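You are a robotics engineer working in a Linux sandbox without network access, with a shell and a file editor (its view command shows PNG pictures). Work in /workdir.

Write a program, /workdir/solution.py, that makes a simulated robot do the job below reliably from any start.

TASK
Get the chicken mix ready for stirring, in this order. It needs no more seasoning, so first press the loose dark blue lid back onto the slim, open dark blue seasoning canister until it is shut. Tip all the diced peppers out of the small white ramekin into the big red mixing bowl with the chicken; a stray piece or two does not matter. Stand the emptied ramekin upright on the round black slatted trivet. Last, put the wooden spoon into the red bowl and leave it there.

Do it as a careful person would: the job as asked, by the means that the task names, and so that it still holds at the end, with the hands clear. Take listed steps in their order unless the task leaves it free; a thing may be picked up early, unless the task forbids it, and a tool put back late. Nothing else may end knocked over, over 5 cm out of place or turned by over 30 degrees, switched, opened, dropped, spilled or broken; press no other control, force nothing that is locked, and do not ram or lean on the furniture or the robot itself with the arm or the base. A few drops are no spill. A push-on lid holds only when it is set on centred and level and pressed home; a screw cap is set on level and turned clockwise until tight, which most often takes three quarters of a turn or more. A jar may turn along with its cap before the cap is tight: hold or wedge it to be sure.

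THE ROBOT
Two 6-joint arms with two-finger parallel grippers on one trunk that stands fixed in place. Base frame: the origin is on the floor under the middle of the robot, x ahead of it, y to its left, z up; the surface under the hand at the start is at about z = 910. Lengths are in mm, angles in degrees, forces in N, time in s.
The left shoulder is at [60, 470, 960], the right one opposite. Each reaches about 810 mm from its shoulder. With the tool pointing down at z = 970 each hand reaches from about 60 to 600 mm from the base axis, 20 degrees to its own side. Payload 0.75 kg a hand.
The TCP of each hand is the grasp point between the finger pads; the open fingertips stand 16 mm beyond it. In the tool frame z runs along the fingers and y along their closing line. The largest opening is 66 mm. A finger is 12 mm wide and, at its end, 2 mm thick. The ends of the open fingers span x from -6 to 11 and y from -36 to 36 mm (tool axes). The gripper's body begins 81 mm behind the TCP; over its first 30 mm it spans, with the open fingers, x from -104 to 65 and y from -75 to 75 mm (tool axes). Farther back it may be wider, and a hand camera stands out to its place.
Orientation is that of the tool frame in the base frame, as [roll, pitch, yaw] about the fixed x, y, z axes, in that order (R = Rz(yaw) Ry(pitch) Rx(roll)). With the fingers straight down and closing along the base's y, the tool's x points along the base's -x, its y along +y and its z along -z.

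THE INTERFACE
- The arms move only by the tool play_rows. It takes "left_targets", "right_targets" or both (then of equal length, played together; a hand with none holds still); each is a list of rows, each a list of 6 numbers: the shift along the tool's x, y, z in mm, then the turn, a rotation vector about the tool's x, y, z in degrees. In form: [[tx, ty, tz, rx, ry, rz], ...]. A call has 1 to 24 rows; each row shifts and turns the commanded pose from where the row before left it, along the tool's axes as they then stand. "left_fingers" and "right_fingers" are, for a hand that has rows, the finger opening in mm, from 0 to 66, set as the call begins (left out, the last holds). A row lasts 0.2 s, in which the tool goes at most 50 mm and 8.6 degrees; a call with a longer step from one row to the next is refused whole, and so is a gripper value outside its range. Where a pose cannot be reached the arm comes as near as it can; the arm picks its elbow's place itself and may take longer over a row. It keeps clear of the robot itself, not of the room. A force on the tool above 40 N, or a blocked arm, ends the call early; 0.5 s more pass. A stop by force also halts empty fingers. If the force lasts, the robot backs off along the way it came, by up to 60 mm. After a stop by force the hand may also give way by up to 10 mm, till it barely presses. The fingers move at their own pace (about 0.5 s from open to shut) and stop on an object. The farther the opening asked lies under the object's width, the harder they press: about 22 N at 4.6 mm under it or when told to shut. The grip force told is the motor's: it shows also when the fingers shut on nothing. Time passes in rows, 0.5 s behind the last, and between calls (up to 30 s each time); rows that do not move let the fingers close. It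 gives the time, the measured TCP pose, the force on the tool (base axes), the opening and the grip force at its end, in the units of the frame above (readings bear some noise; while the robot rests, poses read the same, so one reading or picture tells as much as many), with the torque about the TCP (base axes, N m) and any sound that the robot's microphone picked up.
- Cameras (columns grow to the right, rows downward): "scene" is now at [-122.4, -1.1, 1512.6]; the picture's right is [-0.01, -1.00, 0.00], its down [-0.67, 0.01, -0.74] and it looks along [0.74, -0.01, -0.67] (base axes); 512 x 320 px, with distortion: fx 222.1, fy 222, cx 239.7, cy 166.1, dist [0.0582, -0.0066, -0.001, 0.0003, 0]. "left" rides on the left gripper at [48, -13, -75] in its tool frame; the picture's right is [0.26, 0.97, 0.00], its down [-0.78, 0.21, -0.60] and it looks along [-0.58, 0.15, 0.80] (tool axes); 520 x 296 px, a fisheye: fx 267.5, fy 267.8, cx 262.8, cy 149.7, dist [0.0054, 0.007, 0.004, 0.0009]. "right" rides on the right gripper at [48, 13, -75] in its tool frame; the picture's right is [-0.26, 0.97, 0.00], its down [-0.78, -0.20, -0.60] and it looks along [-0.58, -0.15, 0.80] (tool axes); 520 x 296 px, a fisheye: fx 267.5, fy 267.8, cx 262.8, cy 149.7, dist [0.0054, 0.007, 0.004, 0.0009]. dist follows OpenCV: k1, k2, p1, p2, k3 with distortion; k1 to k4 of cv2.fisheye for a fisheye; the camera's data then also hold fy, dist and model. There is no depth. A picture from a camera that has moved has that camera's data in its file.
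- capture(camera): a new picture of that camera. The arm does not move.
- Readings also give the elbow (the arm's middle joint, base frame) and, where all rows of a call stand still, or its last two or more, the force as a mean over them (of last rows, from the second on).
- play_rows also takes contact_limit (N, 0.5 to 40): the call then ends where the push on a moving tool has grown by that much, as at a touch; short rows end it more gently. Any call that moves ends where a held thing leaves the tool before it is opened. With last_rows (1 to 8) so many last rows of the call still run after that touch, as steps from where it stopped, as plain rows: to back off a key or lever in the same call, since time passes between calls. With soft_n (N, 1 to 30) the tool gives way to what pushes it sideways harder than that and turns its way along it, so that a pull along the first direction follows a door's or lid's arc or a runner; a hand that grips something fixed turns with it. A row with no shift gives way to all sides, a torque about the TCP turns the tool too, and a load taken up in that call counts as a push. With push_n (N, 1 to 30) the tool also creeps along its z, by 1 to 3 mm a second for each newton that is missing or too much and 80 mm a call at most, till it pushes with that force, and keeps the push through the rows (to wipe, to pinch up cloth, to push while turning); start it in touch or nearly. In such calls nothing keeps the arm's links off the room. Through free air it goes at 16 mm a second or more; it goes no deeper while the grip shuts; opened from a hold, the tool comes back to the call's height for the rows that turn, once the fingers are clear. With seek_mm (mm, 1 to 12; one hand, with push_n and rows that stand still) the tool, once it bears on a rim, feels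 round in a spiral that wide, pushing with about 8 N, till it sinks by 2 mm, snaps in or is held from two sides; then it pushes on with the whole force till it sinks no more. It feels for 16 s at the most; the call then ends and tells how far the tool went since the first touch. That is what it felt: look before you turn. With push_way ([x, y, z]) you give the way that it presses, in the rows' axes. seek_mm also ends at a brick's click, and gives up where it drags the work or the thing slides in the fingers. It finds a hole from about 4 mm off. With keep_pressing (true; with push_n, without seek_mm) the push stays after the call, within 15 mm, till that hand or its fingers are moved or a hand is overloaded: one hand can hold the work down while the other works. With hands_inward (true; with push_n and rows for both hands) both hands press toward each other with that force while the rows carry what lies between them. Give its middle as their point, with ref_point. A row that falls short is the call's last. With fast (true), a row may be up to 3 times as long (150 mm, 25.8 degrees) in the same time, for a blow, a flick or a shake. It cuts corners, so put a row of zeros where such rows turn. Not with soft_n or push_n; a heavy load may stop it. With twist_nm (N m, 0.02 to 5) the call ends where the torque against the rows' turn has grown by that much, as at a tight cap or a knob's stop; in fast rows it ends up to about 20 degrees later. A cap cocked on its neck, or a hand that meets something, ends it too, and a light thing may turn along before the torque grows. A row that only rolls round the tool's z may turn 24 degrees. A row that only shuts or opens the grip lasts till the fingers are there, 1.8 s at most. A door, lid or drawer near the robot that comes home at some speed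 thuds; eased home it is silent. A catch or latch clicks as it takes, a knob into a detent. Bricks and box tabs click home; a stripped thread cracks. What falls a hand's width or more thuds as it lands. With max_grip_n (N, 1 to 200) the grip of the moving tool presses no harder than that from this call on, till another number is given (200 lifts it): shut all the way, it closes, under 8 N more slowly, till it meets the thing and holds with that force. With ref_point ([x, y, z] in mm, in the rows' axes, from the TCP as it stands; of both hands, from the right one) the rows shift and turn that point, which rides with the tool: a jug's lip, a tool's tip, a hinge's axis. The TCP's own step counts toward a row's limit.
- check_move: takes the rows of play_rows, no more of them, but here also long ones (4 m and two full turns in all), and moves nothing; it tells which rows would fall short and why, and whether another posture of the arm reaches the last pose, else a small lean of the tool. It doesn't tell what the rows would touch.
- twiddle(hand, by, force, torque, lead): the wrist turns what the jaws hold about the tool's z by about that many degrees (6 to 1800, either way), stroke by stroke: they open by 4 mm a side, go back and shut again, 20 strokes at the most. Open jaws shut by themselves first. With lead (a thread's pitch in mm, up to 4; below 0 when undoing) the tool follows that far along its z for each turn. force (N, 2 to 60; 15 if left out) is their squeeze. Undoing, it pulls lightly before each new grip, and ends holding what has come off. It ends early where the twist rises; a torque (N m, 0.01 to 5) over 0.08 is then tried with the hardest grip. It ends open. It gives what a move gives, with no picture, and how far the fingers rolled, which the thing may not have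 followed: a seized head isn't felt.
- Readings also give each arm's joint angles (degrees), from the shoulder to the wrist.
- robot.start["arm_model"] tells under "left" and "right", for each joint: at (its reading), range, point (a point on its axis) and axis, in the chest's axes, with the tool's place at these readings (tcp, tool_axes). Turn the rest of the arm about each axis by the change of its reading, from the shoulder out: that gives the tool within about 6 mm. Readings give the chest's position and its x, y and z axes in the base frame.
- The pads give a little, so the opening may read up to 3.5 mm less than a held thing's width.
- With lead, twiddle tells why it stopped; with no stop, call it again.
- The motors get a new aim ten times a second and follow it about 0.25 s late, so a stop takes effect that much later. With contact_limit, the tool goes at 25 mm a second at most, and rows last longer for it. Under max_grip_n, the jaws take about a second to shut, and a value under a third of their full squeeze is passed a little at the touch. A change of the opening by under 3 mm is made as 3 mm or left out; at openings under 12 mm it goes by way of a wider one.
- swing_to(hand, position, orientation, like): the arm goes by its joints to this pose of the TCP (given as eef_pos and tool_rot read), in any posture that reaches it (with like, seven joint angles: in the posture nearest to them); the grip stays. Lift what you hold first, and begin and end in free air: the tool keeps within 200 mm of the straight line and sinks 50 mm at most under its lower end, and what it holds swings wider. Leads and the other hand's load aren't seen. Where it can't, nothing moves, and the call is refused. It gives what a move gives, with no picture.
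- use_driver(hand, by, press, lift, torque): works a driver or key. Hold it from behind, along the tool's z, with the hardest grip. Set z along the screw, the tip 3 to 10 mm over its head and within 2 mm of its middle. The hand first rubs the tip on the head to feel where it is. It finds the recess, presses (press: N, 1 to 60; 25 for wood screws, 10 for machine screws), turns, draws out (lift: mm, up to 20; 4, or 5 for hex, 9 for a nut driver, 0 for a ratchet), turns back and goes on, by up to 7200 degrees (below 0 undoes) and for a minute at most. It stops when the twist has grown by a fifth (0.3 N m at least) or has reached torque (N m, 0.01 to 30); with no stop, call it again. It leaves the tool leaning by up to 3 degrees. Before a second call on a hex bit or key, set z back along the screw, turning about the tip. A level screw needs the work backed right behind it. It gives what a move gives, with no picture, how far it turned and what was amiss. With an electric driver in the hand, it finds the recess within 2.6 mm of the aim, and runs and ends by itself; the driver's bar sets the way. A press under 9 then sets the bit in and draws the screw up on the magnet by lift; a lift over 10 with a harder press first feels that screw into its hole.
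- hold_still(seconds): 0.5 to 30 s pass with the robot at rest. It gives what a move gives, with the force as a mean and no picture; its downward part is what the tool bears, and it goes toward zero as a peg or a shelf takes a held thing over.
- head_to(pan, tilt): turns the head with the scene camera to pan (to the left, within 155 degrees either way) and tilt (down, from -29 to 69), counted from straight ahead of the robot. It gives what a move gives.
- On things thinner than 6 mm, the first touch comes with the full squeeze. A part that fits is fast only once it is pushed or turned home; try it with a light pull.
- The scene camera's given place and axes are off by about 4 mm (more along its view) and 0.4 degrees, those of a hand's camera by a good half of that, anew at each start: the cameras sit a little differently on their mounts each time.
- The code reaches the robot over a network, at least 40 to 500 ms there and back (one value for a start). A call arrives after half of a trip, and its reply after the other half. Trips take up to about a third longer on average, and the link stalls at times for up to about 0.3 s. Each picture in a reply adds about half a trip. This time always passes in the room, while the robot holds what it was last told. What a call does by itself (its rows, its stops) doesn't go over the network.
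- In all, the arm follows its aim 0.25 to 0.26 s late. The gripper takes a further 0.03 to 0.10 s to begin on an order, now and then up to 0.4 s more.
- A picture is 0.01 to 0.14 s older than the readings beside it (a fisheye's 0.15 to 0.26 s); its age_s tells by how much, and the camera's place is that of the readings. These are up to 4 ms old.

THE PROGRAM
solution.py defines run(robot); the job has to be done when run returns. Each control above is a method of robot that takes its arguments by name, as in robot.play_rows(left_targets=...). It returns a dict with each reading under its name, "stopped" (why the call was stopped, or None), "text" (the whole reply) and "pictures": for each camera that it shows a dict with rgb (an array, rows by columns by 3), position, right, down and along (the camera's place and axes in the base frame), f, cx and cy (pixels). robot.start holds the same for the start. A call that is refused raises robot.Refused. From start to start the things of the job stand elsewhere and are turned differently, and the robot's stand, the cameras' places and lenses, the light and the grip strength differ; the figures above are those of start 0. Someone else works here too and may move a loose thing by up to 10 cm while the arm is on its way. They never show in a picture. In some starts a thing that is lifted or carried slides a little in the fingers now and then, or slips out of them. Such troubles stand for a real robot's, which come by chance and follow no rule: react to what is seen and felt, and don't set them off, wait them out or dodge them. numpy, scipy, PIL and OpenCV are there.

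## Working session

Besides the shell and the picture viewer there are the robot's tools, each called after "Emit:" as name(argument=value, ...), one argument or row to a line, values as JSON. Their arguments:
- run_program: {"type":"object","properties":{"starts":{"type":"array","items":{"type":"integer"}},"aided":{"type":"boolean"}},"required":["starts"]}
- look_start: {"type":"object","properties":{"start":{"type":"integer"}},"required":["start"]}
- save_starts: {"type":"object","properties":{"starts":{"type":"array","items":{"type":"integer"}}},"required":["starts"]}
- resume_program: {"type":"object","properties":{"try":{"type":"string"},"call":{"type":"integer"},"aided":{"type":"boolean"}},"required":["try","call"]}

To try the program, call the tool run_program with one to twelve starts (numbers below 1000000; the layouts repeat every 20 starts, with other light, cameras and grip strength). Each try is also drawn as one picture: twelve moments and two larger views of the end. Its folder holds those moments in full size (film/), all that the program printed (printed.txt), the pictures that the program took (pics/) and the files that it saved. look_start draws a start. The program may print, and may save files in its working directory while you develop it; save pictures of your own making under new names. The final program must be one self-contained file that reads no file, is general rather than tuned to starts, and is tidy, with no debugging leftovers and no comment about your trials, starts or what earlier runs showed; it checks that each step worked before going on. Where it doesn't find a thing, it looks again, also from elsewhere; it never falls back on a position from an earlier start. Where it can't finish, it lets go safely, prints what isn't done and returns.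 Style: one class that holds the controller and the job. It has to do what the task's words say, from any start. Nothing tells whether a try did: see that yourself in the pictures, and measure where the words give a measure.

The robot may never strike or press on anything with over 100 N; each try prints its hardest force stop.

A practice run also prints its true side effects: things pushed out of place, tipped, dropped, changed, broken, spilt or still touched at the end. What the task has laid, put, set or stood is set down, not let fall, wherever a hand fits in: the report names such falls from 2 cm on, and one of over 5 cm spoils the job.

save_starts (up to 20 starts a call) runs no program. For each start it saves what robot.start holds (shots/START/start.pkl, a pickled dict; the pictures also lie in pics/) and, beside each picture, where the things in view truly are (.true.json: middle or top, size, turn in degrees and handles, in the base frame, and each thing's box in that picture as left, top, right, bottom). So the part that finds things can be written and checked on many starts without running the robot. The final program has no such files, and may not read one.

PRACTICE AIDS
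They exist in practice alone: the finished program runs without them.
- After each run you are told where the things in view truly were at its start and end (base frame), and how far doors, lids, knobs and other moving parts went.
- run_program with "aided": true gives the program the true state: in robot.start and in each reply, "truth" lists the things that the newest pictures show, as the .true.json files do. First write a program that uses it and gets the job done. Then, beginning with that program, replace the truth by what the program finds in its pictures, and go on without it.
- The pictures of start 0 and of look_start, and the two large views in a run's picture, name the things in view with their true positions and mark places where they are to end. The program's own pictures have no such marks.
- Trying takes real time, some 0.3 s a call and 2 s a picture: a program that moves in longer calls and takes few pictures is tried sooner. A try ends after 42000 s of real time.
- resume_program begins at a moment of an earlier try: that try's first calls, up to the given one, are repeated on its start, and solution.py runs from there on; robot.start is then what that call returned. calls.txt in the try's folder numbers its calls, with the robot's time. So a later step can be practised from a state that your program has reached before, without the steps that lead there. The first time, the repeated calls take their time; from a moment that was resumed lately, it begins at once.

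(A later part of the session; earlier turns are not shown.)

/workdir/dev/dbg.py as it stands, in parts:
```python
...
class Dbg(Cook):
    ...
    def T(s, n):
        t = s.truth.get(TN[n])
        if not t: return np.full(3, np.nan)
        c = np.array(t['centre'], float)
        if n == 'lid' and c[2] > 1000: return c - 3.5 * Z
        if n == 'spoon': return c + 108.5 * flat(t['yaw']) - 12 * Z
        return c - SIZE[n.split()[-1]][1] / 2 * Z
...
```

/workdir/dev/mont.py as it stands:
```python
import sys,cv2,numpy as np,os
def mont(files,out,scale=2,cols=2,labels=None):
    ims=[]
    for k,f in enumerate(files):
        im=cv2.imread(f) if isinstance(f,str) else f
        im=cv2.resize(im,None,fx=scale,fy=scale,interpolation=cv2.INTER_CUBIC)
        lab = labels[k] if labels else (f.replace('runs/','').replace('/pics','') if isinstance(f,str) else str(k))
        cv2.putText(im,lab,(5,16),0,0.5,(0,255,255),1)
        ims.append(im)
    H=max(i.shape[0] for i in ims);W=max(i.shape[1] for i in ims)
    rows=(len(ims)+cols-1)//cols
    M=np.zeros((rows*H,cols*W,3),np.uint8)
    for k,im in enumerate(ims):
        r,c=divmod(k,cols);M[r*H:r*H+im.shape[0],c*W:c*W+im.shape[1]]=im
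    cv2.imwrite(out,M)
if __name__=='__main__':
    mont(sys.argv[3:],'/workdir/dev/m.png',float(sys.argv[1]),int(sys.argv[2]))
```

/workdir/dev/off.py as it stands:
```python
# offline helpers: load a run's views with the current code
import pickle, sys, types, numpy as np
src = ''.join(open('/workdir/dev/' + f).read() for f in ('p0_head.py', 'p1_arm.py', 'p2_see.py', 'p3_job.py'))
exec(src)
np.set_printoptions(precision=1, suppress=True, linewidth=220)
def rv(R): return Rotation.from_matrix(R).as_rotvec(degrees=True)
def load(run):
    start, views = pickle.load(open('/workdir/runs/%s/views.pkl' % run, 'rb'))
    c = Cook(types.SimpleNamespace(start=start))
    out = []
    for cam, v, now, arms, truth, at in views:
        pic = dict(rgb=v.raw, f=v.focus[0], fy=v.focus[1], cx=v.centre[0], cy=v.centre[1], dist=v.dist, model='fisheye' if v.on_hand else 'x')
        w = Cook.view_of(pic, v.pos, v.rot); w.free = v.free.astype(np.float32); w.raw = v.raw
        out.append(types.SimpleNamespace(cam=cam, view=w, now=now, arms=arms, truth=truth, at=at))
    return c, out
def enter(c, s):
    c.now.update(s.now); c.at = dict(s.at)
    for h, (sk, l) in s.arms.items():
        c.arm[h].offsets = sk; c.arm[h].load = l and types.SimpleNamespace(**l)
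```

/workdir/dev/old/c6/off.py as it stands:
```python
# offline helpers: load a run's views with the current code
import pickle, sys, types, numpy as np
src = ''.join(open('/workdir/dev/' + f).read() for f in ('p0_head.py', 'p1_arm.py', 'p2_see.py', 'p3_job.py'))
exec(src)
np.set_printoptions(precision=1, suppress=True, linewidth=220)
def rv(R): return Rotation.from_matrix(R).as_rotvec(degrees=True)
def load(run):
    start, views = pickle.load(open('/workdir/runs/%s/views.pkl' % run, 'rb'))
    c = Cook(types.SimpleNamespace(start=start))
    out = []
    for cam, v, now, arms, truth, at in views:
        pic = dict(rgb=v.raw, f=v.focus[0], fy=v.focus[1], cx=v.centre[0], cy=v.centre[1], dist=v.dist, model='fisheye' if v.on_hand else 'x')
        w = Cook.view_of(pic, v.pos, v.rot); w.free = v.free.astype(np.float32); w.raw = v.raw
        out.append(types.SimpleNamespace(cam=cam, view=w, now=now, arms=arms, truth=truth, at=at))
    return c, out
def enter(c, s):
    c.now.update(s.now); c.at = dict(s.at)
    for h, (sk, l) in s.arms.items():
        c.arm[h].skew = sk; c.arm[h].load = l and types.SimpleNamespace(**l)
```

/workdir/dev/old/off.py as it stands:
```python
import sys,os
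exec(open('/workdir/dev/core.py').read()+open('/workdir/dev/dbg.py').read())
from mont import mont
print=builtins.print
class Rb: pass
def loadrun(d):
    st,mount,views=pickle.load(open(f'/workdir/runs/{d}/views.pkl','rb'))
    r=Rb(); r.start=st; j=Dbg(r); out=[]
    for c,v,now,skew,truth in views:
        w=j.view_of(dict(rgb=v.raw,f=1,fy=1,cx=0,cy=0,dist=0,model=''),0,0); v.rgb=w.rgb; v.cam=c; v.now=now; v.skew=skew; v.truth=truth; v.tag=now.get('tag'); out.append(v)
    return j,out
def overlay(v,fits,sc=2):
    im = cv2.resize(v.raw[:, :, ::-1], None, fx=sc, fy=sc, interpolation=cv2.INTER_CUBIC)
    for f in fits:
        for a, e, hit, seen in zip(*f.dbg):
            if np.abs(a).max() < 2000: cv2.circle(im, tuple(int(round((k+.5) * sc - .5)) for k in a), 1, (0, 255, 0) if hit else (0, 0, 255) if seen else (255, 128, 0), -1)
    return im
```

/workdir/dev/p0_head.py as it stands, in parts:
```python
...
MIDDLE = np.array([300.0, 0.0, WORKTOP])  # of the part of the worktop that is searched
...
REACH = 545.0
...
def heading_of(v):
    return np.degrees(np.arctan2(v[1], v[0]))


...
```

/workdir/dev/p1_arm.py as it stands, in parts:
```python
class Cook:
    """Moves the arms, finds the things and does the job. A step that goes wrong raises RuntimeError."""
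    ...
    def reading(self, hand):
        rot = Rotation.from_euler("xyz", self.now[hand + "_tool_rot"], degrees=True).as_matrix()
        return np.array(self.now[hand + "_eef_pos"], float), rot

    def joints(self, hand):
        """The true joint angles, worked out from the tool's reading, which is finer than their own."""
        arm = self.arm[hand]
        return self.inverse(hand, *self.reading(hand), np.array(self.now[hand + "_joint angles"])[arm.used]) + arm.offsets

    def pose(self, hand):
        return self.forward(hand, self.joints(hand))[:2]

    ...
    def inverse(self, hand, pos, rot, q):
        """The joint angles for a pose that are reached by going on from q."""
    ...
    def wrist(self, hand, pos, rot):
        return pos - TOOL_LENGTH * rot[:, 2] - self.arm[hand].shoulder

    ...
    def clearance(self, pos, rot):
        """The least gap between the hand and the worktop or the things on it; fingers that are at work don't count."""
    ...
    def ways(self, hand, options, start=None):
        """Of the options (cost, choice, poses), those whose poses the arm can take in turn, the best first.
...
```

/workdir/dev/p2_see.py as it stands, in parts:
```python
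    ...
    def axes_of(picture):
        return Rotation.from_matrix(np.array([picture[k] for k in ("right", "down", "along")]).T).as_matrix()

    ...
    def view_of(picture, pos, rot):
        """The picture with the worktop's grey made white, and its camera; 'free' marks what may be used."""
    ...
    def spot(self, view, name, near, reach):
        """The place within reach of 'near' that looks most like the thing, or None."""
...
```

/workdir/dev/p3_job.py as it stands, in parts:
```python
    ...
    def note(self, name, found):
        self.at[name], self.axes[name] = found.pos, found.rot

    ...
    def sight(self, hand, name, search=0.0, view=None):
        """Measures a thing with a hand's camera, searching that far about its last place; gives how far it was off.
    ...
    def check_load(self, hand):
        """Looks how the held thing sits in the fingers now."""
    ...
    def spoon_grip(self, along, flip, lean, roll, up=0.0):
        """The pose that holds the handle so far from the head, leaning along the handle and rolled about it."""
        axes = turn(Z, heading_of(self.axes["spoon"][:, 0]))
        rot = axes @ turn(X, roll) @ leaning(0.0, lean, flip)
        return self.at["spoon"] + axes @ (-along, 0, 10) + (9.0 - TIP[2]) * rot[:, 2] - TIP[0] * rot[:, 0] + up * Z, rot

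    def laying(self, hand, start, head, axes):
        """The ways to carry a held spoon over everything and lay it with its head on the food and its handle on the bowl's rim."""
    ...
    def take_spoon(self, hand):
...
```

```bash
cd /workdir/runs/089_start1020; ls pics | grep png | tr '\n' ' '; cat pics/248_right.json; cat pics/000_right.json; grep -n "spoon\|grip choice\|travel\|choose" ../090_start1020/log.txt | tail -22 | cut -c1-260
```

```text
000_left.png 000_right.png 000_scene.png 002_scene.png 004_scene.png 009_right.png 025_scene.png 027_scene.png 032_right.png 044_scene.png 046_scene.png 051_right.png 054_right.png 058_right.png 066_right.png 070_right.png 073_right.png 086_right.png 092_right.png 105_right.png 111_right.png 125_right.png 131_right.png 137_right.png 153_scene.png 155_scene.png 159_left.png 163_left.png 170_left.png 174_scene.png 177_scene.png 179_left.png 188_left.png 190_left.png 192_scene.png 195_scene.png 198_left.png 213_left.png 219_scene.png 221_scene.png 223_scene.png 225_scene.png 229_right.png 232_right.png 245_right.png 248_right.png 250_scene.png 262_scene.png 264_scene.png 266_scene.png 270_right.png 273_right.png 286_right.png 289_right.png 291_scene.png 302_scene.png 304_scene.png 306_scene.png 310_right.png 313_right.png 325_right.png 328_right.png 330_scene.png 341_scene.png 343_scene.png 345_scene.png 349_right.png 352_right.png 363_right.png 367_right.png 369_scene.png 380_scene.png 382_scene.png 384_scene.png 388_right.png 391_right.png 403_right.png 407_right.png 409_scene.png 420_scene.png 422_scene.png 424_scene.png 428_right.png 431_right.png 443_right.png 446_right.png 449_scene.png {"position": [494.4, -440.0, 1140.1], "right": [-0.9656, 0.2153, 0.1458], "down": [0.2135, 0.3365, 0.9172], "along": [0.1485, 0.9167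, -0.3709], "f": 267.5, "cx": 262.8, "cy": 149.7, "fy": 267.8, "dist": [0.0054, 0.007, 0.004, 0.0009], "model": "fisheye", "age_s": 0.179}{"position": [254.0, -455.8, 1233.4], "right": [0.2592, 0.9658, -0.0013], "down": [0.7796, -0.2084, 0.5906], "along": [0.5701, -0.1541, -0.807], "f": 267.5, "cx": 262.8, "cy": 149.7, "fy": 267.8, "dist": [0.0054, 0.007, 0.004, 0.0009], "model": "fisheye", "age_s": 0.174}42: travel      c89 t=129 pos [ 394.7 -349.9 1053.5] lead [-1.4  9.4 14.3] F [15.2  0.7  3.9] w 65.9 g 0.0 q [  1  -8 107  35  76 -86]
43: choose -50 [ 53.   6.  90. -34.  92. 105.]
44: travel      c94 t=136 pos [ 365.8 -242.9 1053.7] lead [-7.5  8.6 -5. ] F [1.1 1.6 6.6] w 65.9 g 0.0 q [ 54   7  90 -34  92 105]
46: choose 15 [28. -4. 94. -0. 75. -0.]
47: travel      c99 t=142 pos [ 407.1 -288.8 1072.4] lead [-6.6  9.  13.1] F [16.3  8.6  7.4] w 0.0 g 23.7 q [28 -4 93  0 76  0]
51: travel      c109 t=156 pos [ 300.3 -469.5 1158. ] lead [-3.9  9.8  5.7] F [12.9  1.1  9.5] w 65.6 g 0.1 q [  0 -19  91   0 109   0]
54: grip choice [-63.   1.] [  36.  -26.  132. -147.  -36.  -47.] 0.8s
55: travel      c115 t=166 pos [ 296.9  221.1 1031.5] lead [ 1.3 -0.7 -0.9] F [ 0.  -1.3  5.9] w 18.1 g 0.0 q [  35  -26  132 -147  -37  -48]
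63: choose  [  41.  -18.  112. -159.  -46.  -30.]
73: choose  [  57.   17.   69. -167.  -51.  -18.]
80: travel      c169 t=249 pos [ 300.1  470.2 1159.1] lead [-8.6  3.  11.7] F [ 2.  -0.1 -7.5] w 65.9 g 0.0 q [  0 -19  91   0 109   0]
82:survey c177 spoon [ 552.1 -455.5] [13.2 -2. ]
83: grip choice [ 88 180 -30   0] [  0.  28.  68.  30.  85. -94.] 0.9s
84: travel      c179 t=260 pos [ 546.  -369.3 1028.2] lead [ 3.  14.3 12.1] F [-18.6  -1.5  -5.4] w 27.8 g 0.1 q [  0  27  63  30  91 -91]
85: sight v37 spoon [ 537.4 -454.9  907. ] err [-1.5 -1.4 -3. ] off [-0.7  0.1 -0.1 -2.1  0.7 -0.6] score 0.00 match 0.93/1
86: sight v38 spoon [ 536.9 -455.   908.5] err [-1.9 -1.5 -1.5] off [-0.7  0.1 -0.1 -2.1  0.7 -0.6] score 0.00 match 0.99/1
91: load v39 spoon [ 75.3   3.  -40.4] tilt [0.7 8.1] at [ 533.3 -455.6  951.6] w 10.0 g 32.6 match 0.66/22 | true spoon [536.0, -345.0, 945.0] tilt 4 yaw -89.0 
92: load v40 spoon [ 75.3   2.8 -40.4] tilt [1.  7.9] at [ 502.6 -455.4 1095.1] w 10.0 g 32.6 match 0.54/22 | true spoon [504.0, -346.0, 1088.0] tilt 4 yaw -89.0 
94: choose  [  0.  18.  63.  30.  98. -85.]
96: load v43 spoon [ 81.1  -0.2 -32.7] tilt [  0.2 -25.2] at [ 407.2  -77.7 1072.8] w 10.0 g 33.0 match 0.72/22 | true spoon [394.0, 18.0, 1121.0] tilt 27 yaw -87.0 
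100: travel      c223 t=318 pos [ 300.  -469.3 1158. ] lead [-3.6  8.5  5.7] F [11.7  1.1  9.1] w 65.9 g 0.0 q [  0 -19  91   0 109   0]
103:END t=320 calls 227 lid [401.0, -280.0, 1018.0] tilt 0 yaw -91.0 canister [401.0, -280.0, 965.0] tilt 0 yaw -90.0 ramekin [339.0, 361.0, 957.0] tilt 0 yaw -81.0 bowl [400.0, -50.0, 966.0] tilt 0 yaw -90.0 trivet [340.0, 360.0, 919.0] tilt 0 yaw -90.0 spoon
```

Emit:
save_starts(
  starts=[1020],
)

```text
shots/1020: start.pkl, pics/000_scene.true.json, pics/000_right.true.json, pics/000_left.true.json
```

```bash
cd /workdir/dev; cat > t_1020.py <<'EOF'
exec(open('off.py').read())
import json
from PIL import Image
start=pickle.load(open('../shots/1020/start.pkl','rb'))
R='../runs/089_start1020/pics/'
c=Cook(types.SimpleNamespace(start=start)); c.edge=220
p0,r0=c.reading('right'); pic=start['pictures']['right']
mo=r0.T@(np.array(pic['position'])-p0); mr=r0.T@c.axes_of(pic)
def pic(n,cam):
    j=json.load(open(R+'%03d_%s.json'%(n,cam))); j['rgb']=np.array(Image.open(R+'%03d_%s.png'%(n,cam)).convert('RGB')); return j
def at(n,w):
    j=pic(n,'right'); rot=c.axes_of(j)@mr.T; pos=np.array(j['position'])-rot@mo
    q=c.inverse('right',pos,rot,np.array([0,27,63,30,91,-91.]))
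    ja=np.zeros(7); ja[c.arm['right'].used]=q
    c.now.update({'right_eef_pos':pos,'right_tool_rot':Rotation.from_matrix(rot).as_euler('xyz',degrees=True),'right_joint angles':ja,'right_width':w,'right_finger_force':30})
    c.call=lambda name,**k:{'pictures':{'right':j}}
def scene(n):
    j=pic(n,'scene'); return c.view_of(j,np.array(j['position']),c.axes_of(j))
c.arm['right'].offsets=np.array([-0.7,0.1,-0.1,-2.1,0.7,-0.6])
print(c.arm['right'].limits.T)
v=scene(225)
for n in ('bowl','spoon'):
    f=c.spot(v,n,MIDDLE,700); c.note(n,f); print(n,f.pos,heading_of(f.rot[:,0]))
c.at.update(canister=np.array([401,-280,910.]),trivet=np.array([340,360,910.]))
for ns in ((229,232,245,248),(270,273,286,289)):
    at(ns[0],28); c.sight('right','spoon',130); print('sight',c.at['spoon'],rv(c.axes['spoon']))
    at(ns[1],28); c.sight('right','spoon',30); print('sight',c.at['spoon'],rv(c.axes['spoon']))
    pos,rot=c.spoon_grip(88,180,-30,0)
    l=c.arm['right'].load=types.SimpleNamespace(name='spoon',play=(0,7),pos=rot.T@(c.at['spoon']+10*Z-pos),rot=rot.T@c.axes['spoon'])
    print('load0',l.pos,rv(rot@l.rot))
    for n in ns[2:]:
        at(n,10); c.check_load('right'); p,r=c.pose('right'); print('load',l.pos,rv(r@l.rot),'x',(r@l.rot)[:,0]*100,'z',(r@l.rot)[:,2]*100,p,c.joints('right'))
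    opts=list(c.laying('right',c.pose('right'),l.pos,l.rot))
    W=list(c.ways('right',opts,c.joints('right'))); print(len(W),[round(w[0]) for w in W[:10]])
    sp=[max(np.linalg.norm(c.wrist('right',*p)) for p in o[2]) for o in opts]
    g=[min(c.clearance(*p) for p in o[2]) for o in opts]
    print('n span ok',sum(s<REACH+50 for s in sp),'gap ok',sum(x>3 for x in g),'both',sum(s<REACH+50 and x>3 for s,x in zip(sp,g)),'max gap',max(g))
    c.arm['right'].load=None
EOF
python3 t_1020.py
```

```text
[[-175. -104.    2. -175. -105. -175.]
 [ 175.   70.  178.  175.  126.  175.]]
bowl [403.5 -49.4 910. ] 175.41257957331771
spoon [ 552.1 -458.5  910. ] -88.82641177687121
sight [ 539.5 -458.3  908.6] [ -1.1  -1.1 -90.4]
sight [ 539.2 -458.3  908.7] [ -0.6  -0.6 -90.2]
load0 [ 78.8   0.  -34.8] [ -0.6  -0.6 -90.2]
load [ 79.    0.2 -34.4] [ -1.8  -1.1 -90.3] x [ -0.5 -99.9   3.2] z [ 0.7  3.2 99.9] [ 540.3 -372.7  955.3] [ -0.3  27.2  76.6  30.8  78.6 -97.1]
load [ 79.8  -0.1 -34.2] [ -2.1  -0.6 -90.3] x [  -0.5 -100.     3. ] z [ 1.7  3.  99.9] [ 507.5 -372.3 1097.5] [ -0.3  18.9  62.4  30.6  98.4 -85.4]
290 [8, 8, 8, 9, 9, 9, 9, 10, 10, 11]
n span ok 1324 gap ok 600 both 319 max gap 21.382300573414
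sight [ 542.2 -458.1  907.1] [ -0.9  -0.9 -90.7]
sight [ 541.8 -458.2  908.4] [ -0.5  -0.6 -90.5]
load0 [ 78.8   0.  -34.8] [ -0.5  -0.6 -90.5]
load [ 79.3   0.2 -34. ] [ -1.3  -0.7 -90.5] x [  -0.9 -100.     2.3] z [  0.6   2.2 100. ] [ 542.2 -373.1  954.8] [ -0.4  27.5  76.2  30.8  78.5 -96.9]
load [ 79.5   0.  -33.5] [ -1.7  -0.7 -90.4] x [  -0.7 -100.     2.7] z [  1.1   2.7 100. ] [ 508.9 -372.8 1098.3] [ -0.4  19.1  62.   30.6  98.4 -85.4]
290 [8, 8, 8, 9, 9, 9, 9, 10, 10, 11]
n span ok 1324 gap ok 600 both 319 max gap 21.71037874808269
```

```bash
cd /workdir/dev; cat >> t_1020.py <<'EOF'
for n in (221,223,225,250,262,264,266,291):
    f=c.spot(scene(n),'bowl',np.array([403.5,-49.4,910]),130); print(n,f and (f.pos,f.score))
c.arm['right'].load=l
print('start gap',c.clearance(*opts[0][2][0]))
for dx,dy in product((-30,0,30),(-30,0,30)):
    c.at['canister']=np.array([401+dx,-280+dy,910.])
    print(dx,dy,'start gap %.0f'%c.clearance(*opts[0][2][0]),len(list(c.ways('right',opts,c.joints('right')))))
EOF
python3 t_1020.py | tail -19; cd ..; python3 dev/mont.py 1 3 runs/089_start1020/pics/{225_scene,250_scene,245_right,248_right,137_right,131_right}.png
```

```text
n span ok 1324 gap ok 600 both 319 max gap 21.71037874808269
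221 (array([403.6, -49.5, 910. ]), np.float32(0.7988229))
223 (array([403.6, -49.3, 910. ]), np.float32(0.79835397))
225 (array([403.6, -49.4, 910. ]), np.float32(0.8000427))
250 (array([403.6, -49.3, 910. ]), np.float32(0.79600185))
262 (array([403.5, -49.4, 910. ]), np.float32(0.79847944))
264 (array([403.6, -49.3, 910. ]), np.float32(0.7953684))
266 (array([403.6, -49.3, 910. ]), np.float32(0.7943682))
291 (array([403.5, -49.8, 910. ]), np.float32(0.8097764))
start gap 125.70397820477342
-30 -30 start gap 126 290
-30 0 start gap 126 290
-30 30 start gap 150 290
0 -30 start gap 126 290
0 0 start gap 126 290
0 30 start gap 142 290
30 -30 start gap 126 290
30 0 start gap 126 290
30 30 start gap 139 290
```

View /workdir/dev/m.png

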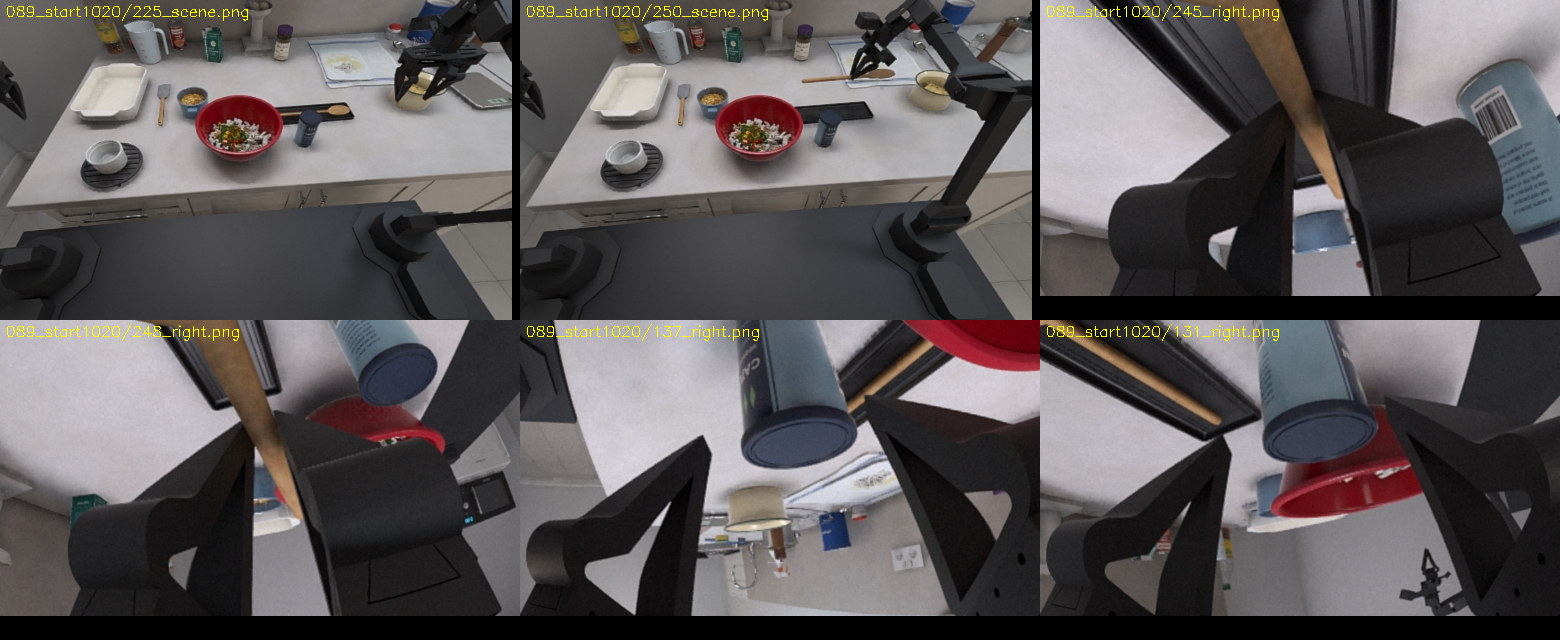

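```bash
cd /workdir/dev; cat >> t_1020.py <<'EOF'
print('-----')
class Stop(Exception): pass
def travel(*a,**k): raise Stop
c.travel=travel; c.arm['right'].load=None
og=c.choose_grip
def cg(h,o,u):
    g,q=og(h,o,u); print('   grip',g,q); return g,q
c.choose_grip=cg
c.at['canister']=np.array([401,-280,910.])
for n in (225,266,306,345):
    v=scene(n)
    for nm in ('bowl','spoon'):
        f=c.spot(v,nm,MIDDLE,700); c.note(nm,f)
    try: c.take_spoon('right')
    except Stop: pass
EOF
python3 t_1020.py | tail -5; sed -n 195,200p ../runs/089_start1020/calls.txt; ls ../runs/089_start1020/film
```

```text
-----
   grip (88, 180, -30, 0) [ -0.3  28.2  68.3  30.1  85.1 -94.6]
   grip (88, 180, -30, 0) [ -0.4  29.2  66.6  30.   85.8 -94.5]
   grip (88, 180, -30, 0) [  0.3  29.7  65.9  30.   85.7 -93.6]
   grip (88, 180, -30, 0) [  0.3  29.8  65.7  30.1  85.5 -93.1]
195 284.9 s swing_to
196 286.7 s play_rows
197 287.9 s hold_still
198 288.1 s capture
199 289.9 s play_rows
200 291.1 s hold_still
00_0s.png
01_50s.png
02_95s.png
03_182s.png
04_242s.png
05_328s.png
06_352s.png
07_415s.png
08_463s.png
09_518s.png
10_539s.png
11_587s.png
```

```bash
cd /workdir; cat > solution.py <<'EOF'
def run(robot):
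    for k, v in robot.start.items():
        if k.startswith('right'): print(k, v)
EOF
```

```text
(no output)
```

Emit:
resume_program(
  try="089_start1020",
  call=218,
)

```text
start 1020: the program ran to its end; ended at 312 s after 0 calls; force stops 0; side effects: wooden spoon is still touched; picture: runs/092_start1020/film.png
truly, at the start (base frame, mm): seasoning canister middle [400.0, -280.0, 965.0], turned -90.0 degrees; ramekin middle [360.0, 190.0, 939.0], turned -90.0 degrees; mixing bowl middle [400.0, -50.0, 966.0], turned -90.0 degrees; trivet middle [340.0, 360.0, 919.0], turned -90.0 degrees; wooden spoon middle [537.0, -345.0, 922.0], turned -89.0 degrees; canister lid middle [340.0, -380.0, 914.0], turned -90.0 degrees; spoon rest middle [537.0, -335.0, 917.0], turned -89.0 degrees; top worktop unit drawer middle [458.0, 370.0, 780.0], slid to 0.0 (shut 0.0, open 475.0)
truly, at the end (base frame, mm): seasoning canister middle [402.0, -280.0, 965.0], turned -90.0 degrees; ramekin middle [338.0, 359.0, 957.0], turned -96.0 degrees; mixing bowl middle [400.0, -50.0, 966.0], turned -90.0 degrees; trivet middle [340.0, 360.0, 919.0], turned -90.0 degrees; wooden spoon middle [504.0, -346.0, 1089.0], turned -89.0 degrees; canister lid middle [402.0, -280.0, 1018.0], turned -91.0 degrees; spoon rest middle [541.0, -334.0, 917.0], turned -89.0 degrees; chip bowl middle [580.0, -750.0, 953.0], turned -90.0 degrees; top worktop unit drawer middle [458.0, 370.0, 780.0], slid to 0.0 (shut 0.0, open 475.0)
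truly, parts that move: top worktop unit drawer slides from 0 (shut) to 475 (open) mm: 0 at the start, 0 to 0 on the way, 0 at the end; right pan cupboard door turns from 0 (shut) to 108 (open) degrees: 0 at the start, 0 to 0 on the way, 0 at the end; left pan cupboard door turns from 0 (shut) to 108 (open) degrees: 0 at the start, 0 to 0 on the way, 0 at the end; second worktop unit drawer slides from 0 (shut) to 475 (open) mm: 0 at the start, 0 to 0 on the way, 0 at the end
right_eef_pos [505.2, -361.0, 1103.0]
right_tool_rot [179.6, 32.1, -89.8]
right_ft_force [1.9, 0.4, -6.4]
right_torque [-0.09, -0.25, -0.09]
right_width 9.7
right_finger_force 33.4
right_joint angles [0.4, 18.3, 0.0, 62.8, 32.4, 97.8, -85.2]
right_elbow [211.1, -469.0, 1226.0]
```

```bash
cd /workdir/dev; sed -n '1,/^c.at.update/p' t_1020.py > t_1020b.py; cat >> t_1020b.py <<'EOF'
rng=np.random.default_rng(0)
for k in range(12):
    ns=[(229,232,245,248),(270,273,286,289),(310,313,325,328)][k%3]
    c.arm['right'].offsets=rng.normal(0,1,6)*(1,.7,.7,2,1,1)
    c.arm['right'].load=None
    f=c.spot(v,'spoon',MIDDLE,700); c.note('spoon',f)
    at(ns[0],28); c.sight('right','spoon',130)
    at(ns[1],28); c.sight('right','spoon',30); print('sight',c.at['spoon'],rv(c.axes['spoon']),end=' ')
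    pos,rot=c.spoon_grip(88,180,-30,0); pos=pos+rng.normal(0,1.5,3)
    l=c.arm['right'].load=types.SimpleNamespace(name='spoon',play=(0,7),pos=rot.T@(c.at['spoon']+10*Z-pos),rot=rot.T@c.axes['spoon'])
    for n in ns[2:]:
        at(n,9.7); c.check_load('right'); p,r=c.pose('right'); print('load',l.pos,'x',(r@l.rot)[:,0]*100,'z',(r@l.rot)[:,2]*100,end=' ')
    opts=list(c.laying('right',c.pose('right'),l.pos,l.rot))
    print(next(c.ways('right',opts,c.joints('right')),[None])[0])
EOF
python3 t_1020b.py; diff ../runs/089_start1020/solution.py old/clean_c12b.py && echo same
```

```text
[[-175. -104.    2. -175. -105. -175.]
 [ 175.   70.  178.  175.  126.  175.]]
bowl [403.5 -49.4 910. ] 175.41257957331771
spoon [ 552.1 -458.5  910. ] -88.82641177687121
sight [ 538.8 -457.9  906.7] [  1.1   1.  -91.4] load [ 75.8   3.  -42.3] x [ -6.3 -99.2  11.1] z [ 0.8 11.  99.4] load [ 35.6   7.6 -74.3] x [ -9.  -73.1  67.6] z [ 1.4 67.8 73.5] None
sight [ 545.4 -458.3  912.1] [ -2.5  -2.5 -90.4] load [ 78.2   0.4 -34.3] x [ -1.2 -99.7   8.2] z [-1.9  8.2 99.6] load [ 78.2   0.4 -34.3] x [ -2.6 -99.7   7.8] z [-1.4  7.8 99.7] 8.434490131643056
sight [ 546.1 -457.   900.3] [  3.1   3.  -91.8] load [ 74.6   1.8 -41.7] x [ -5.3 -99.8   2. ] z [  1.   2. 100.] load [ 74.6   1.8 -41.7] x [  -2.7 -100.     1.5] z [  1.6   1.5 100. ] 26.464933337903506
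sight [ 540.6 -458.4  910.9] [ -0.7  -0.6 -91.3] load [ 75.1   2.9 -41.4] x [ -6.4 -98.7  14.9] z [-0.2 15.  98.9] load [ 35.3   7.5 -73.2] x [-10.5 -70.3  70.3] z [ 1.6 70.6 70.8] None
sight [ 541.2 -457.3  905.6] [  3.4   3.3 -94.5] load [ 76.9   2.4 -40.4] x [-10.8 -99.4   3.1] z [ 1.3  3.  99.9] load [ 71.6   5.3 -47.5] x [-10.9 -98.2  15.2] z [ 2.  15.1 98.8] None
sight [ 532.6 -456.4  892.3] [  3.6   3.5 -91.9] load [ 79.2  -1.8 -33.9] x [ -4.1 -98.4 -17.2] z [  6.1 -17.4  98.3] load [ 79.2  -1.8 -33.9] x [ -1.  -98.5 -17.2] z [  7.3 -17.2  98.2] 7.827246303154959
sight [ 543.7 -457.7  905.6] [  1.9   1.8 -92.6] load [ 75.2   1.7 -37.5] x [ -7.1 -99.6   4.9] z [-0.8  5.  99.9] load [ 70.4   4.6 -44.6] x [ -8.9 -98.3  16.3] z [ 0.1 16.4 98.6] None
sight [ 538.  -457.8  906.4] [  3.7   3.6 -92.3] load [ 79.3  -3.3 -33.9] x [ -3.9 -98.4 -17.3] z [  2.4 -17.4  98.4] load [ 79.3  -3.3 -33.9] x [ -0.  -98.5 -17.4] z [  3.3 -17.4  98.4] 7.805174549030228
sight [ 539.9 -457.5  904.4] [ -0.9  -0.9 -90.5] load [ 76.9   3.  -43.4] x [ -4.9 -98.6  15.7] z [ 1.4 15.7 98.8] load [ 34.7   7.5 -76.1] x [ -9.1 -69.2  71.6] z [ 2.9 71.7 69.6] None
sight [ 541.  -458.9  914.8] [ -0.9  -0.9 -91.1] load [ 74.8   2.4 -39.7] x [ -5.7 -98.7  14.9] z [ 0.1 14.9 98.9] load [ 35.    7.4 -71.9] x [-10.3 -69.6  71.1] z [ 2.  71.3 70.1] None
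sight [ 540.7 -457.   901.1] [ -0.2  -0.2 -91.9] load [ 73.2   3.4 -41.8] x [ -7.3 -98.6  14.8] z [ 3.3 14.6 98.9] load [ 73.2   3.4 -41.8] x [ -6.4 -98.7  14.5] z [ 3.7 14.3 98.9] 32.90726379529515
sight [ 544.3 -457.1  902.3] [  0.7   0.6 -93.6] load [ 74.4   2.4 -39.6] x [ -9.7 -99.    9.8] z [ 1.8  9.7 99.5] load [ 69.3   5.2 -46.4] x [-12.8 -96.7  21.8] z [ 3.3 21.6 97.6] None
same
```

```bash
cd /workdir/runs; grep -H "load v.* spoon" */log.txt | sed 's/\/log.txt//' | awk '{print}' | cut -c1-215 | tail -75; grep -h "grip choice \[ *\(88\|125\)" */log.txt | awk -F'[][]' '{print $2}' | sort | uniq -c
```

```text
066_start66: load v56 spoon [-83.3  -0.6  -9.6] tilt [-3.4  5.4] at [ 545.6 -438.1  942.6] w 9.9 g 33.1 match 0.35/10 | true spoon [535.0, -345.0, 947.0] tilt 1 yaw -88.0 
066_start66: load v57 spoon [-83.3  -0.6  -9.6] tilt [-3.4  5.4] at [ 490.5 -444.7 1086.2] w 9.9 g 33.0 match 0.40/10 | true spoon [480.0, -350.0, 1090.0] tilt 2 yaw -88.0 
066_start66: load v61 spoon [-83.3  -0.6  -9.6] tilt [ -5.2 -18.9] at [ 366.   -88.6 1081.1] w 9.9 g 33.1 match 0.37/10 | true spoon [398.0, -8.0, 1132.0] tilt 26 yaw -107.0 
066_start67: load v55 spoon [ 75.4   0.2 -31.1] tilt [2.4 1.2] at [ 537.2 -458.3  949.2] w 9.6 g 32.8 match 0.60/10 | true spoon [537.0, -346.0, 945.0] tilt 4 yaw -89.0 
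066_start67: load v56 spoon [ 75.5   0.4 -32.1] tilt [3.5 1.8] at [ 503.8 -458.4 1087. ] w 9.6 g 32.6 match 0.63/10 | true spoon [504.0, -346.0, 1083.0] tilt 4 yaw -89.0 
066_start67: load v60 spoon [ 75.3   0.4 -32.1] tilt [  0.2 -18.8] at [ 394.3  -70.3 1082. ] w 9.6 g 33.0 match 0.63/10 | true spoon [391.0, 35.0, 1119.0] tilt 21 yaw -90.0 
066_start68: load v55 spoon [ 77.    1.3 -38. ] tilt [2.1 6.1] at [ 537.2 -465.6  947.7] w 9.9 g 31.9 match 0.79/10 | true spoon [537.0, -345.0, 942.0] tilt 2 yaw -89.0 
066_start68: load v56 spoon [ 77.2   0.9 -36.9] tilt [2.9 5.3] at [ 505.8 -466.  1090. ] w 9.9 g 32.3 match 0.72/10 | true spoon [505.0, -347.0, 1085.0] tilt 3 yaw -89.0 
066_start68: load v60 spoon [ 77.4   0.8 -35.3] tilt [  2.8 -19.5] at [ 402.4  -65.9 1079.8] w 9.7 g 32.4 match 0.74/10 | true spoon [393.0, 44.0, 1121.0] tilt 24 yaw -88.0 
066_start70: load v50 spoon [-84.3  -0.   -9.5] tilt [-1.8  6.2] at [ 537.3 -444.8  939.8] w 9.9 g 32.8 match 0.37/10 | true spoon [535.0, -345.0, 945.0] tilt 2 yaw -88.0 
066_start70: load v51 spoon [-84.3  -0.   -9.5] tilt [-1.4  6. ] at [ 489.6 -449.3 1084.2] w 9.9 g 33.1 match 0.47/10 | true spoon [486.0, -349.0, 1090.0] tilt 2 yaw -88.0 
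066_start70: load v55 spoon [-84.3  -0.   -9.5] tilt [ -9.9 -17. ] at [ 369.5  -77.5 1083.4] w 9.9 g 33.2 match 0.42/10 | true spoon [425.0, 0.0, 1134.0] tilt 25 yaw -122.0 
066_start95: load v53 spoon [ 81.4   4.5 -30.7] tilt [0.9 1.1] at [ 638.7 -369.2  940.6] w 9.7 g 33.0 match 0.23/10 | true spoon [641.0, -243.0, 942.0] tilt 3 yaw -88.0 
066_start95: load v54 spoon [ 81.4   4.5 -30.7] tilt [0.  0.9] at [ 583.  -378.9 1087.8] w 9.7 g 32.9 match 0.37/10 | true spoon [584.0, -253.0, 1088.0] tilt 2 yaw -87.0 
066_start95: load v61 spoon [ 82.3   3.2 -29.8] tilt [0.4 0.9] at [ 644.5 -362.5  939.6] w 9.8 g 33.3 match 0.35/10 | true spoon [645.0, -243.0, 941.0] tilt 2 yaw -88.0 
066_start95: load v62 spoon [ 82.3   3.2 -29.8] tilt [0.5 1.3] at [ 582.3 -375.3 1083. ] w 9.8 g 33.3 match 0.32/10 | true spoon [582.0, -256.0, 1083.0] tilt 2 yaw -87.0 
066_start95: load v65 spoon [ 82.3   3.2 -29.8] tilt [  0.1 -19.2] at [ 436.3  -39.2 1081.5] w 9.3 g 33.1 match 0.26/10 | true spoon [438.0, 72.0, 1117.0] tilt 21 yaw -89.0 
076_start1000: load v44 spoon [-83.6  -1.8  -8.4] tilt [-3.8  4. ] at [ 536.1 -463.8  942.2] w 9.9 g 33.3 match 0.45/10 | true spoon [535.0, -346.0, 943.0] tilt 3 yaw -88.0 
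076_start1000: load v45 spoon [-83.6  -1.8  -8.4] tilt [-3.5  4.1] at [ 488.2 -468.2 1083.9] w 9.9 g 32.8 match 0.47/10 | true spoon [488.0, -351.0, 1085.0] tilt 4 yaw -88.0 
076_start1000: load v48 spoon [-83.6  -1.8  -8.4] tilt [  0.2 -19.2] at [ 357.9 -109.5 1082.8] w 9.9 g 32.8 match 0.40/10 | true spoon [357.0, -4.0, 1125.0] tilt 24 yaw -90.0 
076_start1001: load v65 spoon [-83.3   0.4  -9.4] tilt [-0.6  4. ] at [ 536.7 -465.4  941. ] w 9.9 g 28.0 match 0.39/10 | true spoon [534.0, -344.0, 945.0] tilt 2 yaw -88.0 
076_start1001: load v66 spoon [-83.3   0.4  -9.4] tilt [-0.2  4.1] at [ 492.4 -470.3 1085.8] w 9.9 g 28.2 match 0.45/10 | true spoon [490.0, -349.0, 1091.0] tilt 3 yaw -88.0 
076_start1001: load v69 spoon [-83.3   0.4  -9.4] tilt [  0.2 -19.4] at [ 365.4 -103.4 1081.4] w 9.9 g 28.5 match 0.43/10 | true spoon [358.0, 5.0, 1126.0] tilt 24 yaw -90.0 
086_start1015: load v7 spoon [ 85.9   8.  -26.6] tilt [ 1.1 -3.2] at [ 632.5 -357.6  939. ] w 10.1 g 31.1 match 0.35/22 | true spoon [640.0, -246.0, 935.0] tilt 4 yaw -88.0 
086_start1015: load v8 spoon [ 85.9   8.  -26.6] tilt [ 1.2 -3.2] at [ 577.9 -370.3 1076.8] w 9.8 g 31.2 match 0.26/22 | true spoon [588.0, -262.0, 1073.0] tilt 7 yaw -89.0 
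086_start1015: load v11 spoon [ 85.9   8.  -26.6] tilt [ -8.7 -32.3] at [ 461.1  -17.4 1082.2] w 9.8 g 31.0 match 0.11/22 | true spoon [485.0, 73.0, 1137.0] tilt 33 yaw -99.0 
086_start15: load v7 spoon [ 74.7   7.3 -44.1] tilt [2.3 9.2] at [ 625.3 -358.7  957.4] w 10.0 g 29.6 match 0.60/22 | true spoon [640.0, -245.0, 935.0] tilt 5 yaw -88.0 
086_start15: load v8 spoon [ 80.4   4.6 -35.3] tilt [1.9 4.2] at [ 578.4 -371.9 1088.1] w 10.0 g 30.2 match 0.71/22 | true spoon [590.0, -261.0, 1074.0] tilt 5 yaw -90.0 
086_start15: load v11 spoon [ 80.2   4.4 -34.5] tilt [  8.2 -28.1] at [ 432.1  -13.4 1080.3] w 10.0 g 29.7 match 0.76/22 | true spoon [446.0, 86.0, 1124.0] tilt 36 yaw -94.0 
086_start215: load v7 spoon [ 85.5   2.7 -26.2] tilt [ 0.8 -2. ] at [ 637.  -356.2  941. ] w 10.1 g 23.2 match 0.82/22 | true spoon [641.0, -245.0, 936.0] tilt 5 yaw -89.0 
086_start215: load v8 spoon [ 85.7   1.2 -25.8] tilt [ 0.9 -1.3] at [ 586.4 -368.4 1079.3] w 10.1 g 23.1 match 0.81/22 | true spoon [591.0, -260.0, 1073.0] tilt 8 yaw -90.0 
086_start215: load v11 spoon [ 85.8   0.9 -25.7] tilt [  0.1 -26.6] at [ 443.3  -17.6 1080.5] w 10.1 g 22.7 match 0.81/22 | true spoon [437.0, 83.0, 1119.0] tilt 26 yaw -84.0 
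086_start35: load v7 spoon [ 77.1   6.9 -44.8] tilt [2.1 8.7] at [ 625.7 -373.6  957.5] w 9.8 g 29.8 match 0.64/22 | true spoon [639.0, -247.0, 935.0] tilt 6 yaw -88.0 
086_start35: load v8 spoon [ 77.    6.8 -44.3] tilt [2.2 9.1] at [ 574.4 -383.1 1099.3] w 9.8 g 29.7 match 0.64/22 | true spoon [592.0, -260.0, 1077.0] tilt 6 yaw -90.0 
086_start35: load v11 spoon [ 83.    4.  -34.8] tilt [  8.9 -26.3] at [ 427.8  -17.3 1072.2] w 9.8 g 29.9 match 0.68/22 | true spoon [438.0, 95.0, 1119.0] tilt 33 yaw -92.0 
086_start55: load v7 spoon [ 84.2   9.4 -26.8] tilt [ 1.2 -2.8] at [ 630.6 -360.9  938.6] w 9.8 g 24.2 match 0.35/22 | true spoon [640.0, -247.0, 935.0] tilt 5 yaw -89.0 
086_start55: load v8 spoon [ 84.2   9.4 -26.8] tilt [ 1.2 -2.7] at [ 577.2 -372.4 1077.5] w 9.8 g 24.1 match 0.34/22 | true spoon [590.0, -262.0, 1073.0] tilt 5 yaw -91.0 
086_start55: load v11 spoon [ 84.2   9.4 -26.8] tilt [  0.  -26.6] at [ 445.6  -32.5 1079.5] w 9.8 g 23.9 match 0.14/22 | true spoon [447.0, 71.0, 1119.0] tilt 24 yaw -84.0 
087_start1015: load v7 spoon [ 85.8   8.5 -26.6] tilt [ 1.3 -3. ] at [ 632.5 -354.8  939.5] w 10.1 g 31.1 match 0.50/22 | true spoon [640.0, -244.0, 936.0] tilt 5 yaw -88.0 
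087_start1015: load v8 spoon [ 85.8   8.5 -26.6] tilt [ 1.5 -3.1] at [ 576.  -368.2 1076.5] w 9.8 g 31.2 match 0.40/22 | true spoon [586.0, -261.0, 1072.0] tilt 10 yaw -89.0 
087_start1015: load v11 spoon [ 85.8   8.5 -26.6] tilt [ -8.5 -32.4] at [ 465.7  -20.2 1082.1] w 9.8 g 31.1 match 0.18/22 | true spoon [489.0, 70.0, 1136.0] tilt 32 yaw -98.0 
087_start14: load v7 spoon [-86.9  -0.6  17.1] tilt [-1.6  1.2] at [ 544.3 -503.1  935.3] w 10.1 g 20.6 match 0.69/22 | true spoon [536.0, -395.0, 943.0] tilt 3 yaw -88.0 
087_start14: load v8 spoon [-87.9  -0.3  17.3] tilt [-1.7  1.9] at [ 491.1 -510.1 1082.1] w 10.1 g 21.1 match 0.71/22 | true spoon [482.0, -402.0, 1090.0] tilt 3 yaw -88.0 
087_start14: load v11 spoon [-86.3  -0.   15.3] tilt [ -6.5 -19.9] at [ 340.  -174.  1085.3] w 10.1 g 21.6 match 0.71/22 | true spoon [371.0, -82.0, 1130.0] tilt 23 yaw -110.0 
087_start16: load v8 spoon [89.7  2.5 -6.2] tilt [0.9 0. ] at [ 586.7 -464.8  938.2] w 9.5 g 33.2 match 0.23/22 | true spoon [588.0, -346.0, 939.0] tilt 2 yaw -89.0 
087_start16: load v16 spoon [89.6  4.5 -4.4] tilt [ 1.1 -0.9] at [ 587.3 -463.6  933.8] w 9.5 g 33.3 match 0.21/22 | true spoon [594.0, -342.0, 937.0] tilt 2 yaw -91.0 
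087_start16: load v17 spoon [89.6  4.5 -4.4] tilt [ 1.3 -0.9] at [ 546.9 -467.5 1077.1] w 9.5 g 32.9 match 0.19/22 | true spoon [553.0, -347.0, 1080.0] tilt 2 yaw -91.0 
087_start16: load v20 spoon [89.6  4.5 -4.4] tilt [  0.1 -19.4] at [ 417.2 -120.2 1083.1] w 9.5 g 33.6 match 0.14/22 | true spoon [422.0, -14.0, 1124.0] tilt 17 yaw -89.0 
087_start17: load v7 spoon [-83.6  -1.1  11.9] tilt [-4.4  7.8] at [ 598.1 -501.4  947.7] w 9.9 g 33.2 match 0.81/22 | true spoon [589.0, -395.0, 949.0] tilt 1 yaw -90.0 
087_start17: load v8 spoon [-81.9  -0.6  11.3] tilt [-2.6  8.3] at [ 558.5 -502.9 1088.1] w 9.9 g 32.6 match 0.79/22 | true spoon [548.0, -397.0, 1088.0] tilt 1 yaw -89.0 
087_start17: load v11 spoon [-80.6  -0.8  10.9] tilt [  1.  -20.1] at [ 438.1 -165.9 1083.4] w 9.9 g 33.0 match 0.73/22 | true spoon [437.0, -73.0, 1138.0] tilt 29 yaw -97.0 
087_start2: load v7 spoon [ 77.5   2.  -39.1] tilt [2.  7.3] at [ 537.9 -356.1  948.5] w 9.9 g 33.1 match 0.92/5 | true spoon [537.0, -245.0, 944.0] tilt 3 yaw -89.0 
087_start2: load v8 spoon [ 77.5   1.6 -38.5] tilt [3.8 7.1] at [ 493.2 -364.4 1092.7] w 9.9 g 32.9 match 0.82/22 | true spoon [492.0, -253.0, 1088.0] tilt 3 yaw -89.0 
087_start2: load v11 spoon [ 77.3   1.7 -37.9] tilt [ -4.8 -18.5] at [ 374.1   -6.  1081.4] w 9.9 g 32.5 match 0.77/22 | true spoon [400.0, 92.0, 1126.0] tilt 26 yaw -104.0 
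087_start35: load v25 spoon [ 80.5   4.7 -34.3] tilt [1.2 2.9] at [ 664.  -359.2  952. ] w 9.8 g 29.8 match 0.64/22 | true spoon [670.0, -237.0, 938.0] tilt 5 yaw -88.0 
087_start35: load v26 spoon [ 80.9   4.5 -33.6] tilt [1.4 3.2] at [ 581.5 -375.6 1086.6] w 9.8 g 30.0 match 0.68/22 | true spoon [589.0, -256.0, 1073.0] tilt 5 yaw -89.0 
087_start35: load v29 spoon [ 75.7   6.1 -42.1] tilt [ 10.8 -16.2] at [ 411.2  -45.2 1089.3] w 9.8 g 30.2 match 0.60/22 | true spoon [436.0, 69.0, 1113.0] tilt 29 yaw -96.0 
088_start16: load v8 spoon [ 89.1   1.5 -10. ] tilt [1.  0.3] at [ 586.9 -464.9  943.4] w 9.9 g 32.2 match 0.21/22 | true spoon [587.0, -346.0, 943.0] tilt 2 yaw -89.0 
088_start16: load v9 spoon [ 89.1   1.5 -10. ] tilt [1.3 0.5] at [ 549.9 -469.4 1085.9] w 9.9 g 33.3 match 0.24/22 | true spoon [550.0, -351.0, 1084.0] tilt 2 yaw -89.0 
088_start16: load v12 spoon [ 89.1   1.5 -10. ] tilt [ -0.  -19.4] at [ 421.5 -116.9 1081.9] w 9.9 g 33.5 match 0.21/22 | true spoon [424.0, -12.0, 1120.0] tilt 18 yaw -89.0 
088_start215: load v7 spoon [126.5   3.  -16.7] tilt [ 1.5 -1.6] at [ 630.9 -355.1  938. ] w 10.6 g 23.5 match 0.69/22 | true spoon [639.0, -245.0, 939.0] tilt 17 yaw -89.0 
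088_start215: load v8 spoon [126.6   2.8 -16.1] tilt [ 1.  -1.6] at [ 554.5 -386.1 1084.7] w 10.6 g 23.4 match 0.63/22 | true spoon [563.0, -279.0, 1086.0] tilt 16 yaw -90.0 
088_start215: load v11 spoon [126.7   2.6 -15.9] tilt [  3.  -23.9] at [ 459.6  -34.5 1081.6] w 10.6 g 22.6 match 0.63/22 | true spoon [387.0, 40.0, 1108.0] tilt 17 yaw -40.0 
088_start35: load v7 spoon [126.    6.4 -31.6] tilt [2.6 4.2] at [ 622.7 -372.6  946.2] w 10.5 g 30.0 match 0.60/22 | true spoon [639.0, -246.0, 934.0] tilt 17 yaw -89.0 
088_start35: load v8 spoon [129.8   3.  -16.6] tilt [ 2.  -1.5] at [ 557.2 -401.3 1084.6] w 10.5 g 30.2 match 0.63/22 | true spoon [566.0, -278.0, 1086.0] tilt 17 yaw -90.0 
088_start35: load v11 spoon [129.8   2.5 -16.7] tilt [ 13.5 -23. ] at [ 423.4  -84.4 1080.7] w 10.5 g 30.0 match 0.60/22 | true spoon [368.0, 11.0, 1126.0] tilt 29 yaw -55.0 
088_start55: load v7 spoon [124.3   7.8 -18.4] tilt [ 1.5 -2.7] at [ 626.3 -356.3  939.2] w 10.5 g 24.1 match 0.39/22 | true spoon [641.0, -243.0, 941.0] tilt 17 yaw -89.0 
088_start55: load v8 spoon [124.3   7.8 -18.4] tilt [ 1.6 -2.6] at [ 546.5 -388.5 1082. ] w 10.5 g 24.1 match 0.37/22 | true spoon [563.0, -278.0, 1083.0] tilt 17 yaw -91.0 
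088_start55: load v11 spoon [124.3   7.8 -18.4] tilt [  0.3 -29.7] at [ 452.9  -47.2 1080. ] w 10.5 g 23.5 match 0.37/22 | true spoon [409.0, 46.0, 1123.0] tilt 24 yaw -55.0 
088_start75: load v7 spoon [127.    2.4 -18.4] tilt [ 2.2 -1.4] at [ 630.7 -357.6  937.7] w 10.5 g 29.3 match 0.71/22 | true spoon [639.0, -245.0, 937.0] tilt 17 yaw -89.0 
088_start75: load v8 spoon [127.1   2.1 -17.8] tilt [ 2.2 -1.3] at [ 551.8 -389.7 1084.3] w 10.5 g 29.3 match 0.61/22 | true spoon [562.0, -280.0, 1084.0] tilt 17 yaw -90.0 
088_start75: load v11 spoon [127.1   1.9 -17.8] tilt [  3.1 -23.8] at [ 461.8  -34.2 1080.5] w 10.5 g 28.6 match 0.64/22 | true spoon [388.0, 43.0, 1106.0] tilt 17 yaw -40.0 
090_start1020: load v39 spoon [ 75.3   3.  -40.4] tilt [0.7 8.1] at [ 533.3 -455.6  951.6] w 10.0 g 32.6 match 0.66/22 | true spoon [536.0, -345.0, 945.0] tilt 4 yaw -89.0 
090_start1020: load v40 spoon [ 75.3   2.8 -40.4] tilt [1.  7.9] at [ 502.6 -455.4 1095.1] w 10.0 g 32.6 match 0.54/22 | true spoon [504.0, -346.0, 1088.0] tilt 4 yaw -89.0 
090_start1020: load v43 spoon [ 81.1  -0.2 -32.7] tilt [  0.2 -25.2] at [ 407.2  -77.7 1072.8] w 10.0 g 33.0 match 0.72/22 | true spoon [394.0, 18.0, 1121.0] tilt 27 yaw -87.0 
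     11  88   0 -15   0
      4  88 180 -15  16
      1  88 180 -15  24
     12  88 180 -30   0
      2  88 180 -30   8
     12  88 180 -30  24
      7 125 180 -15  24
      1 88  0  0  0
      5 88  0  0 16
      1 88  0  0 24
```

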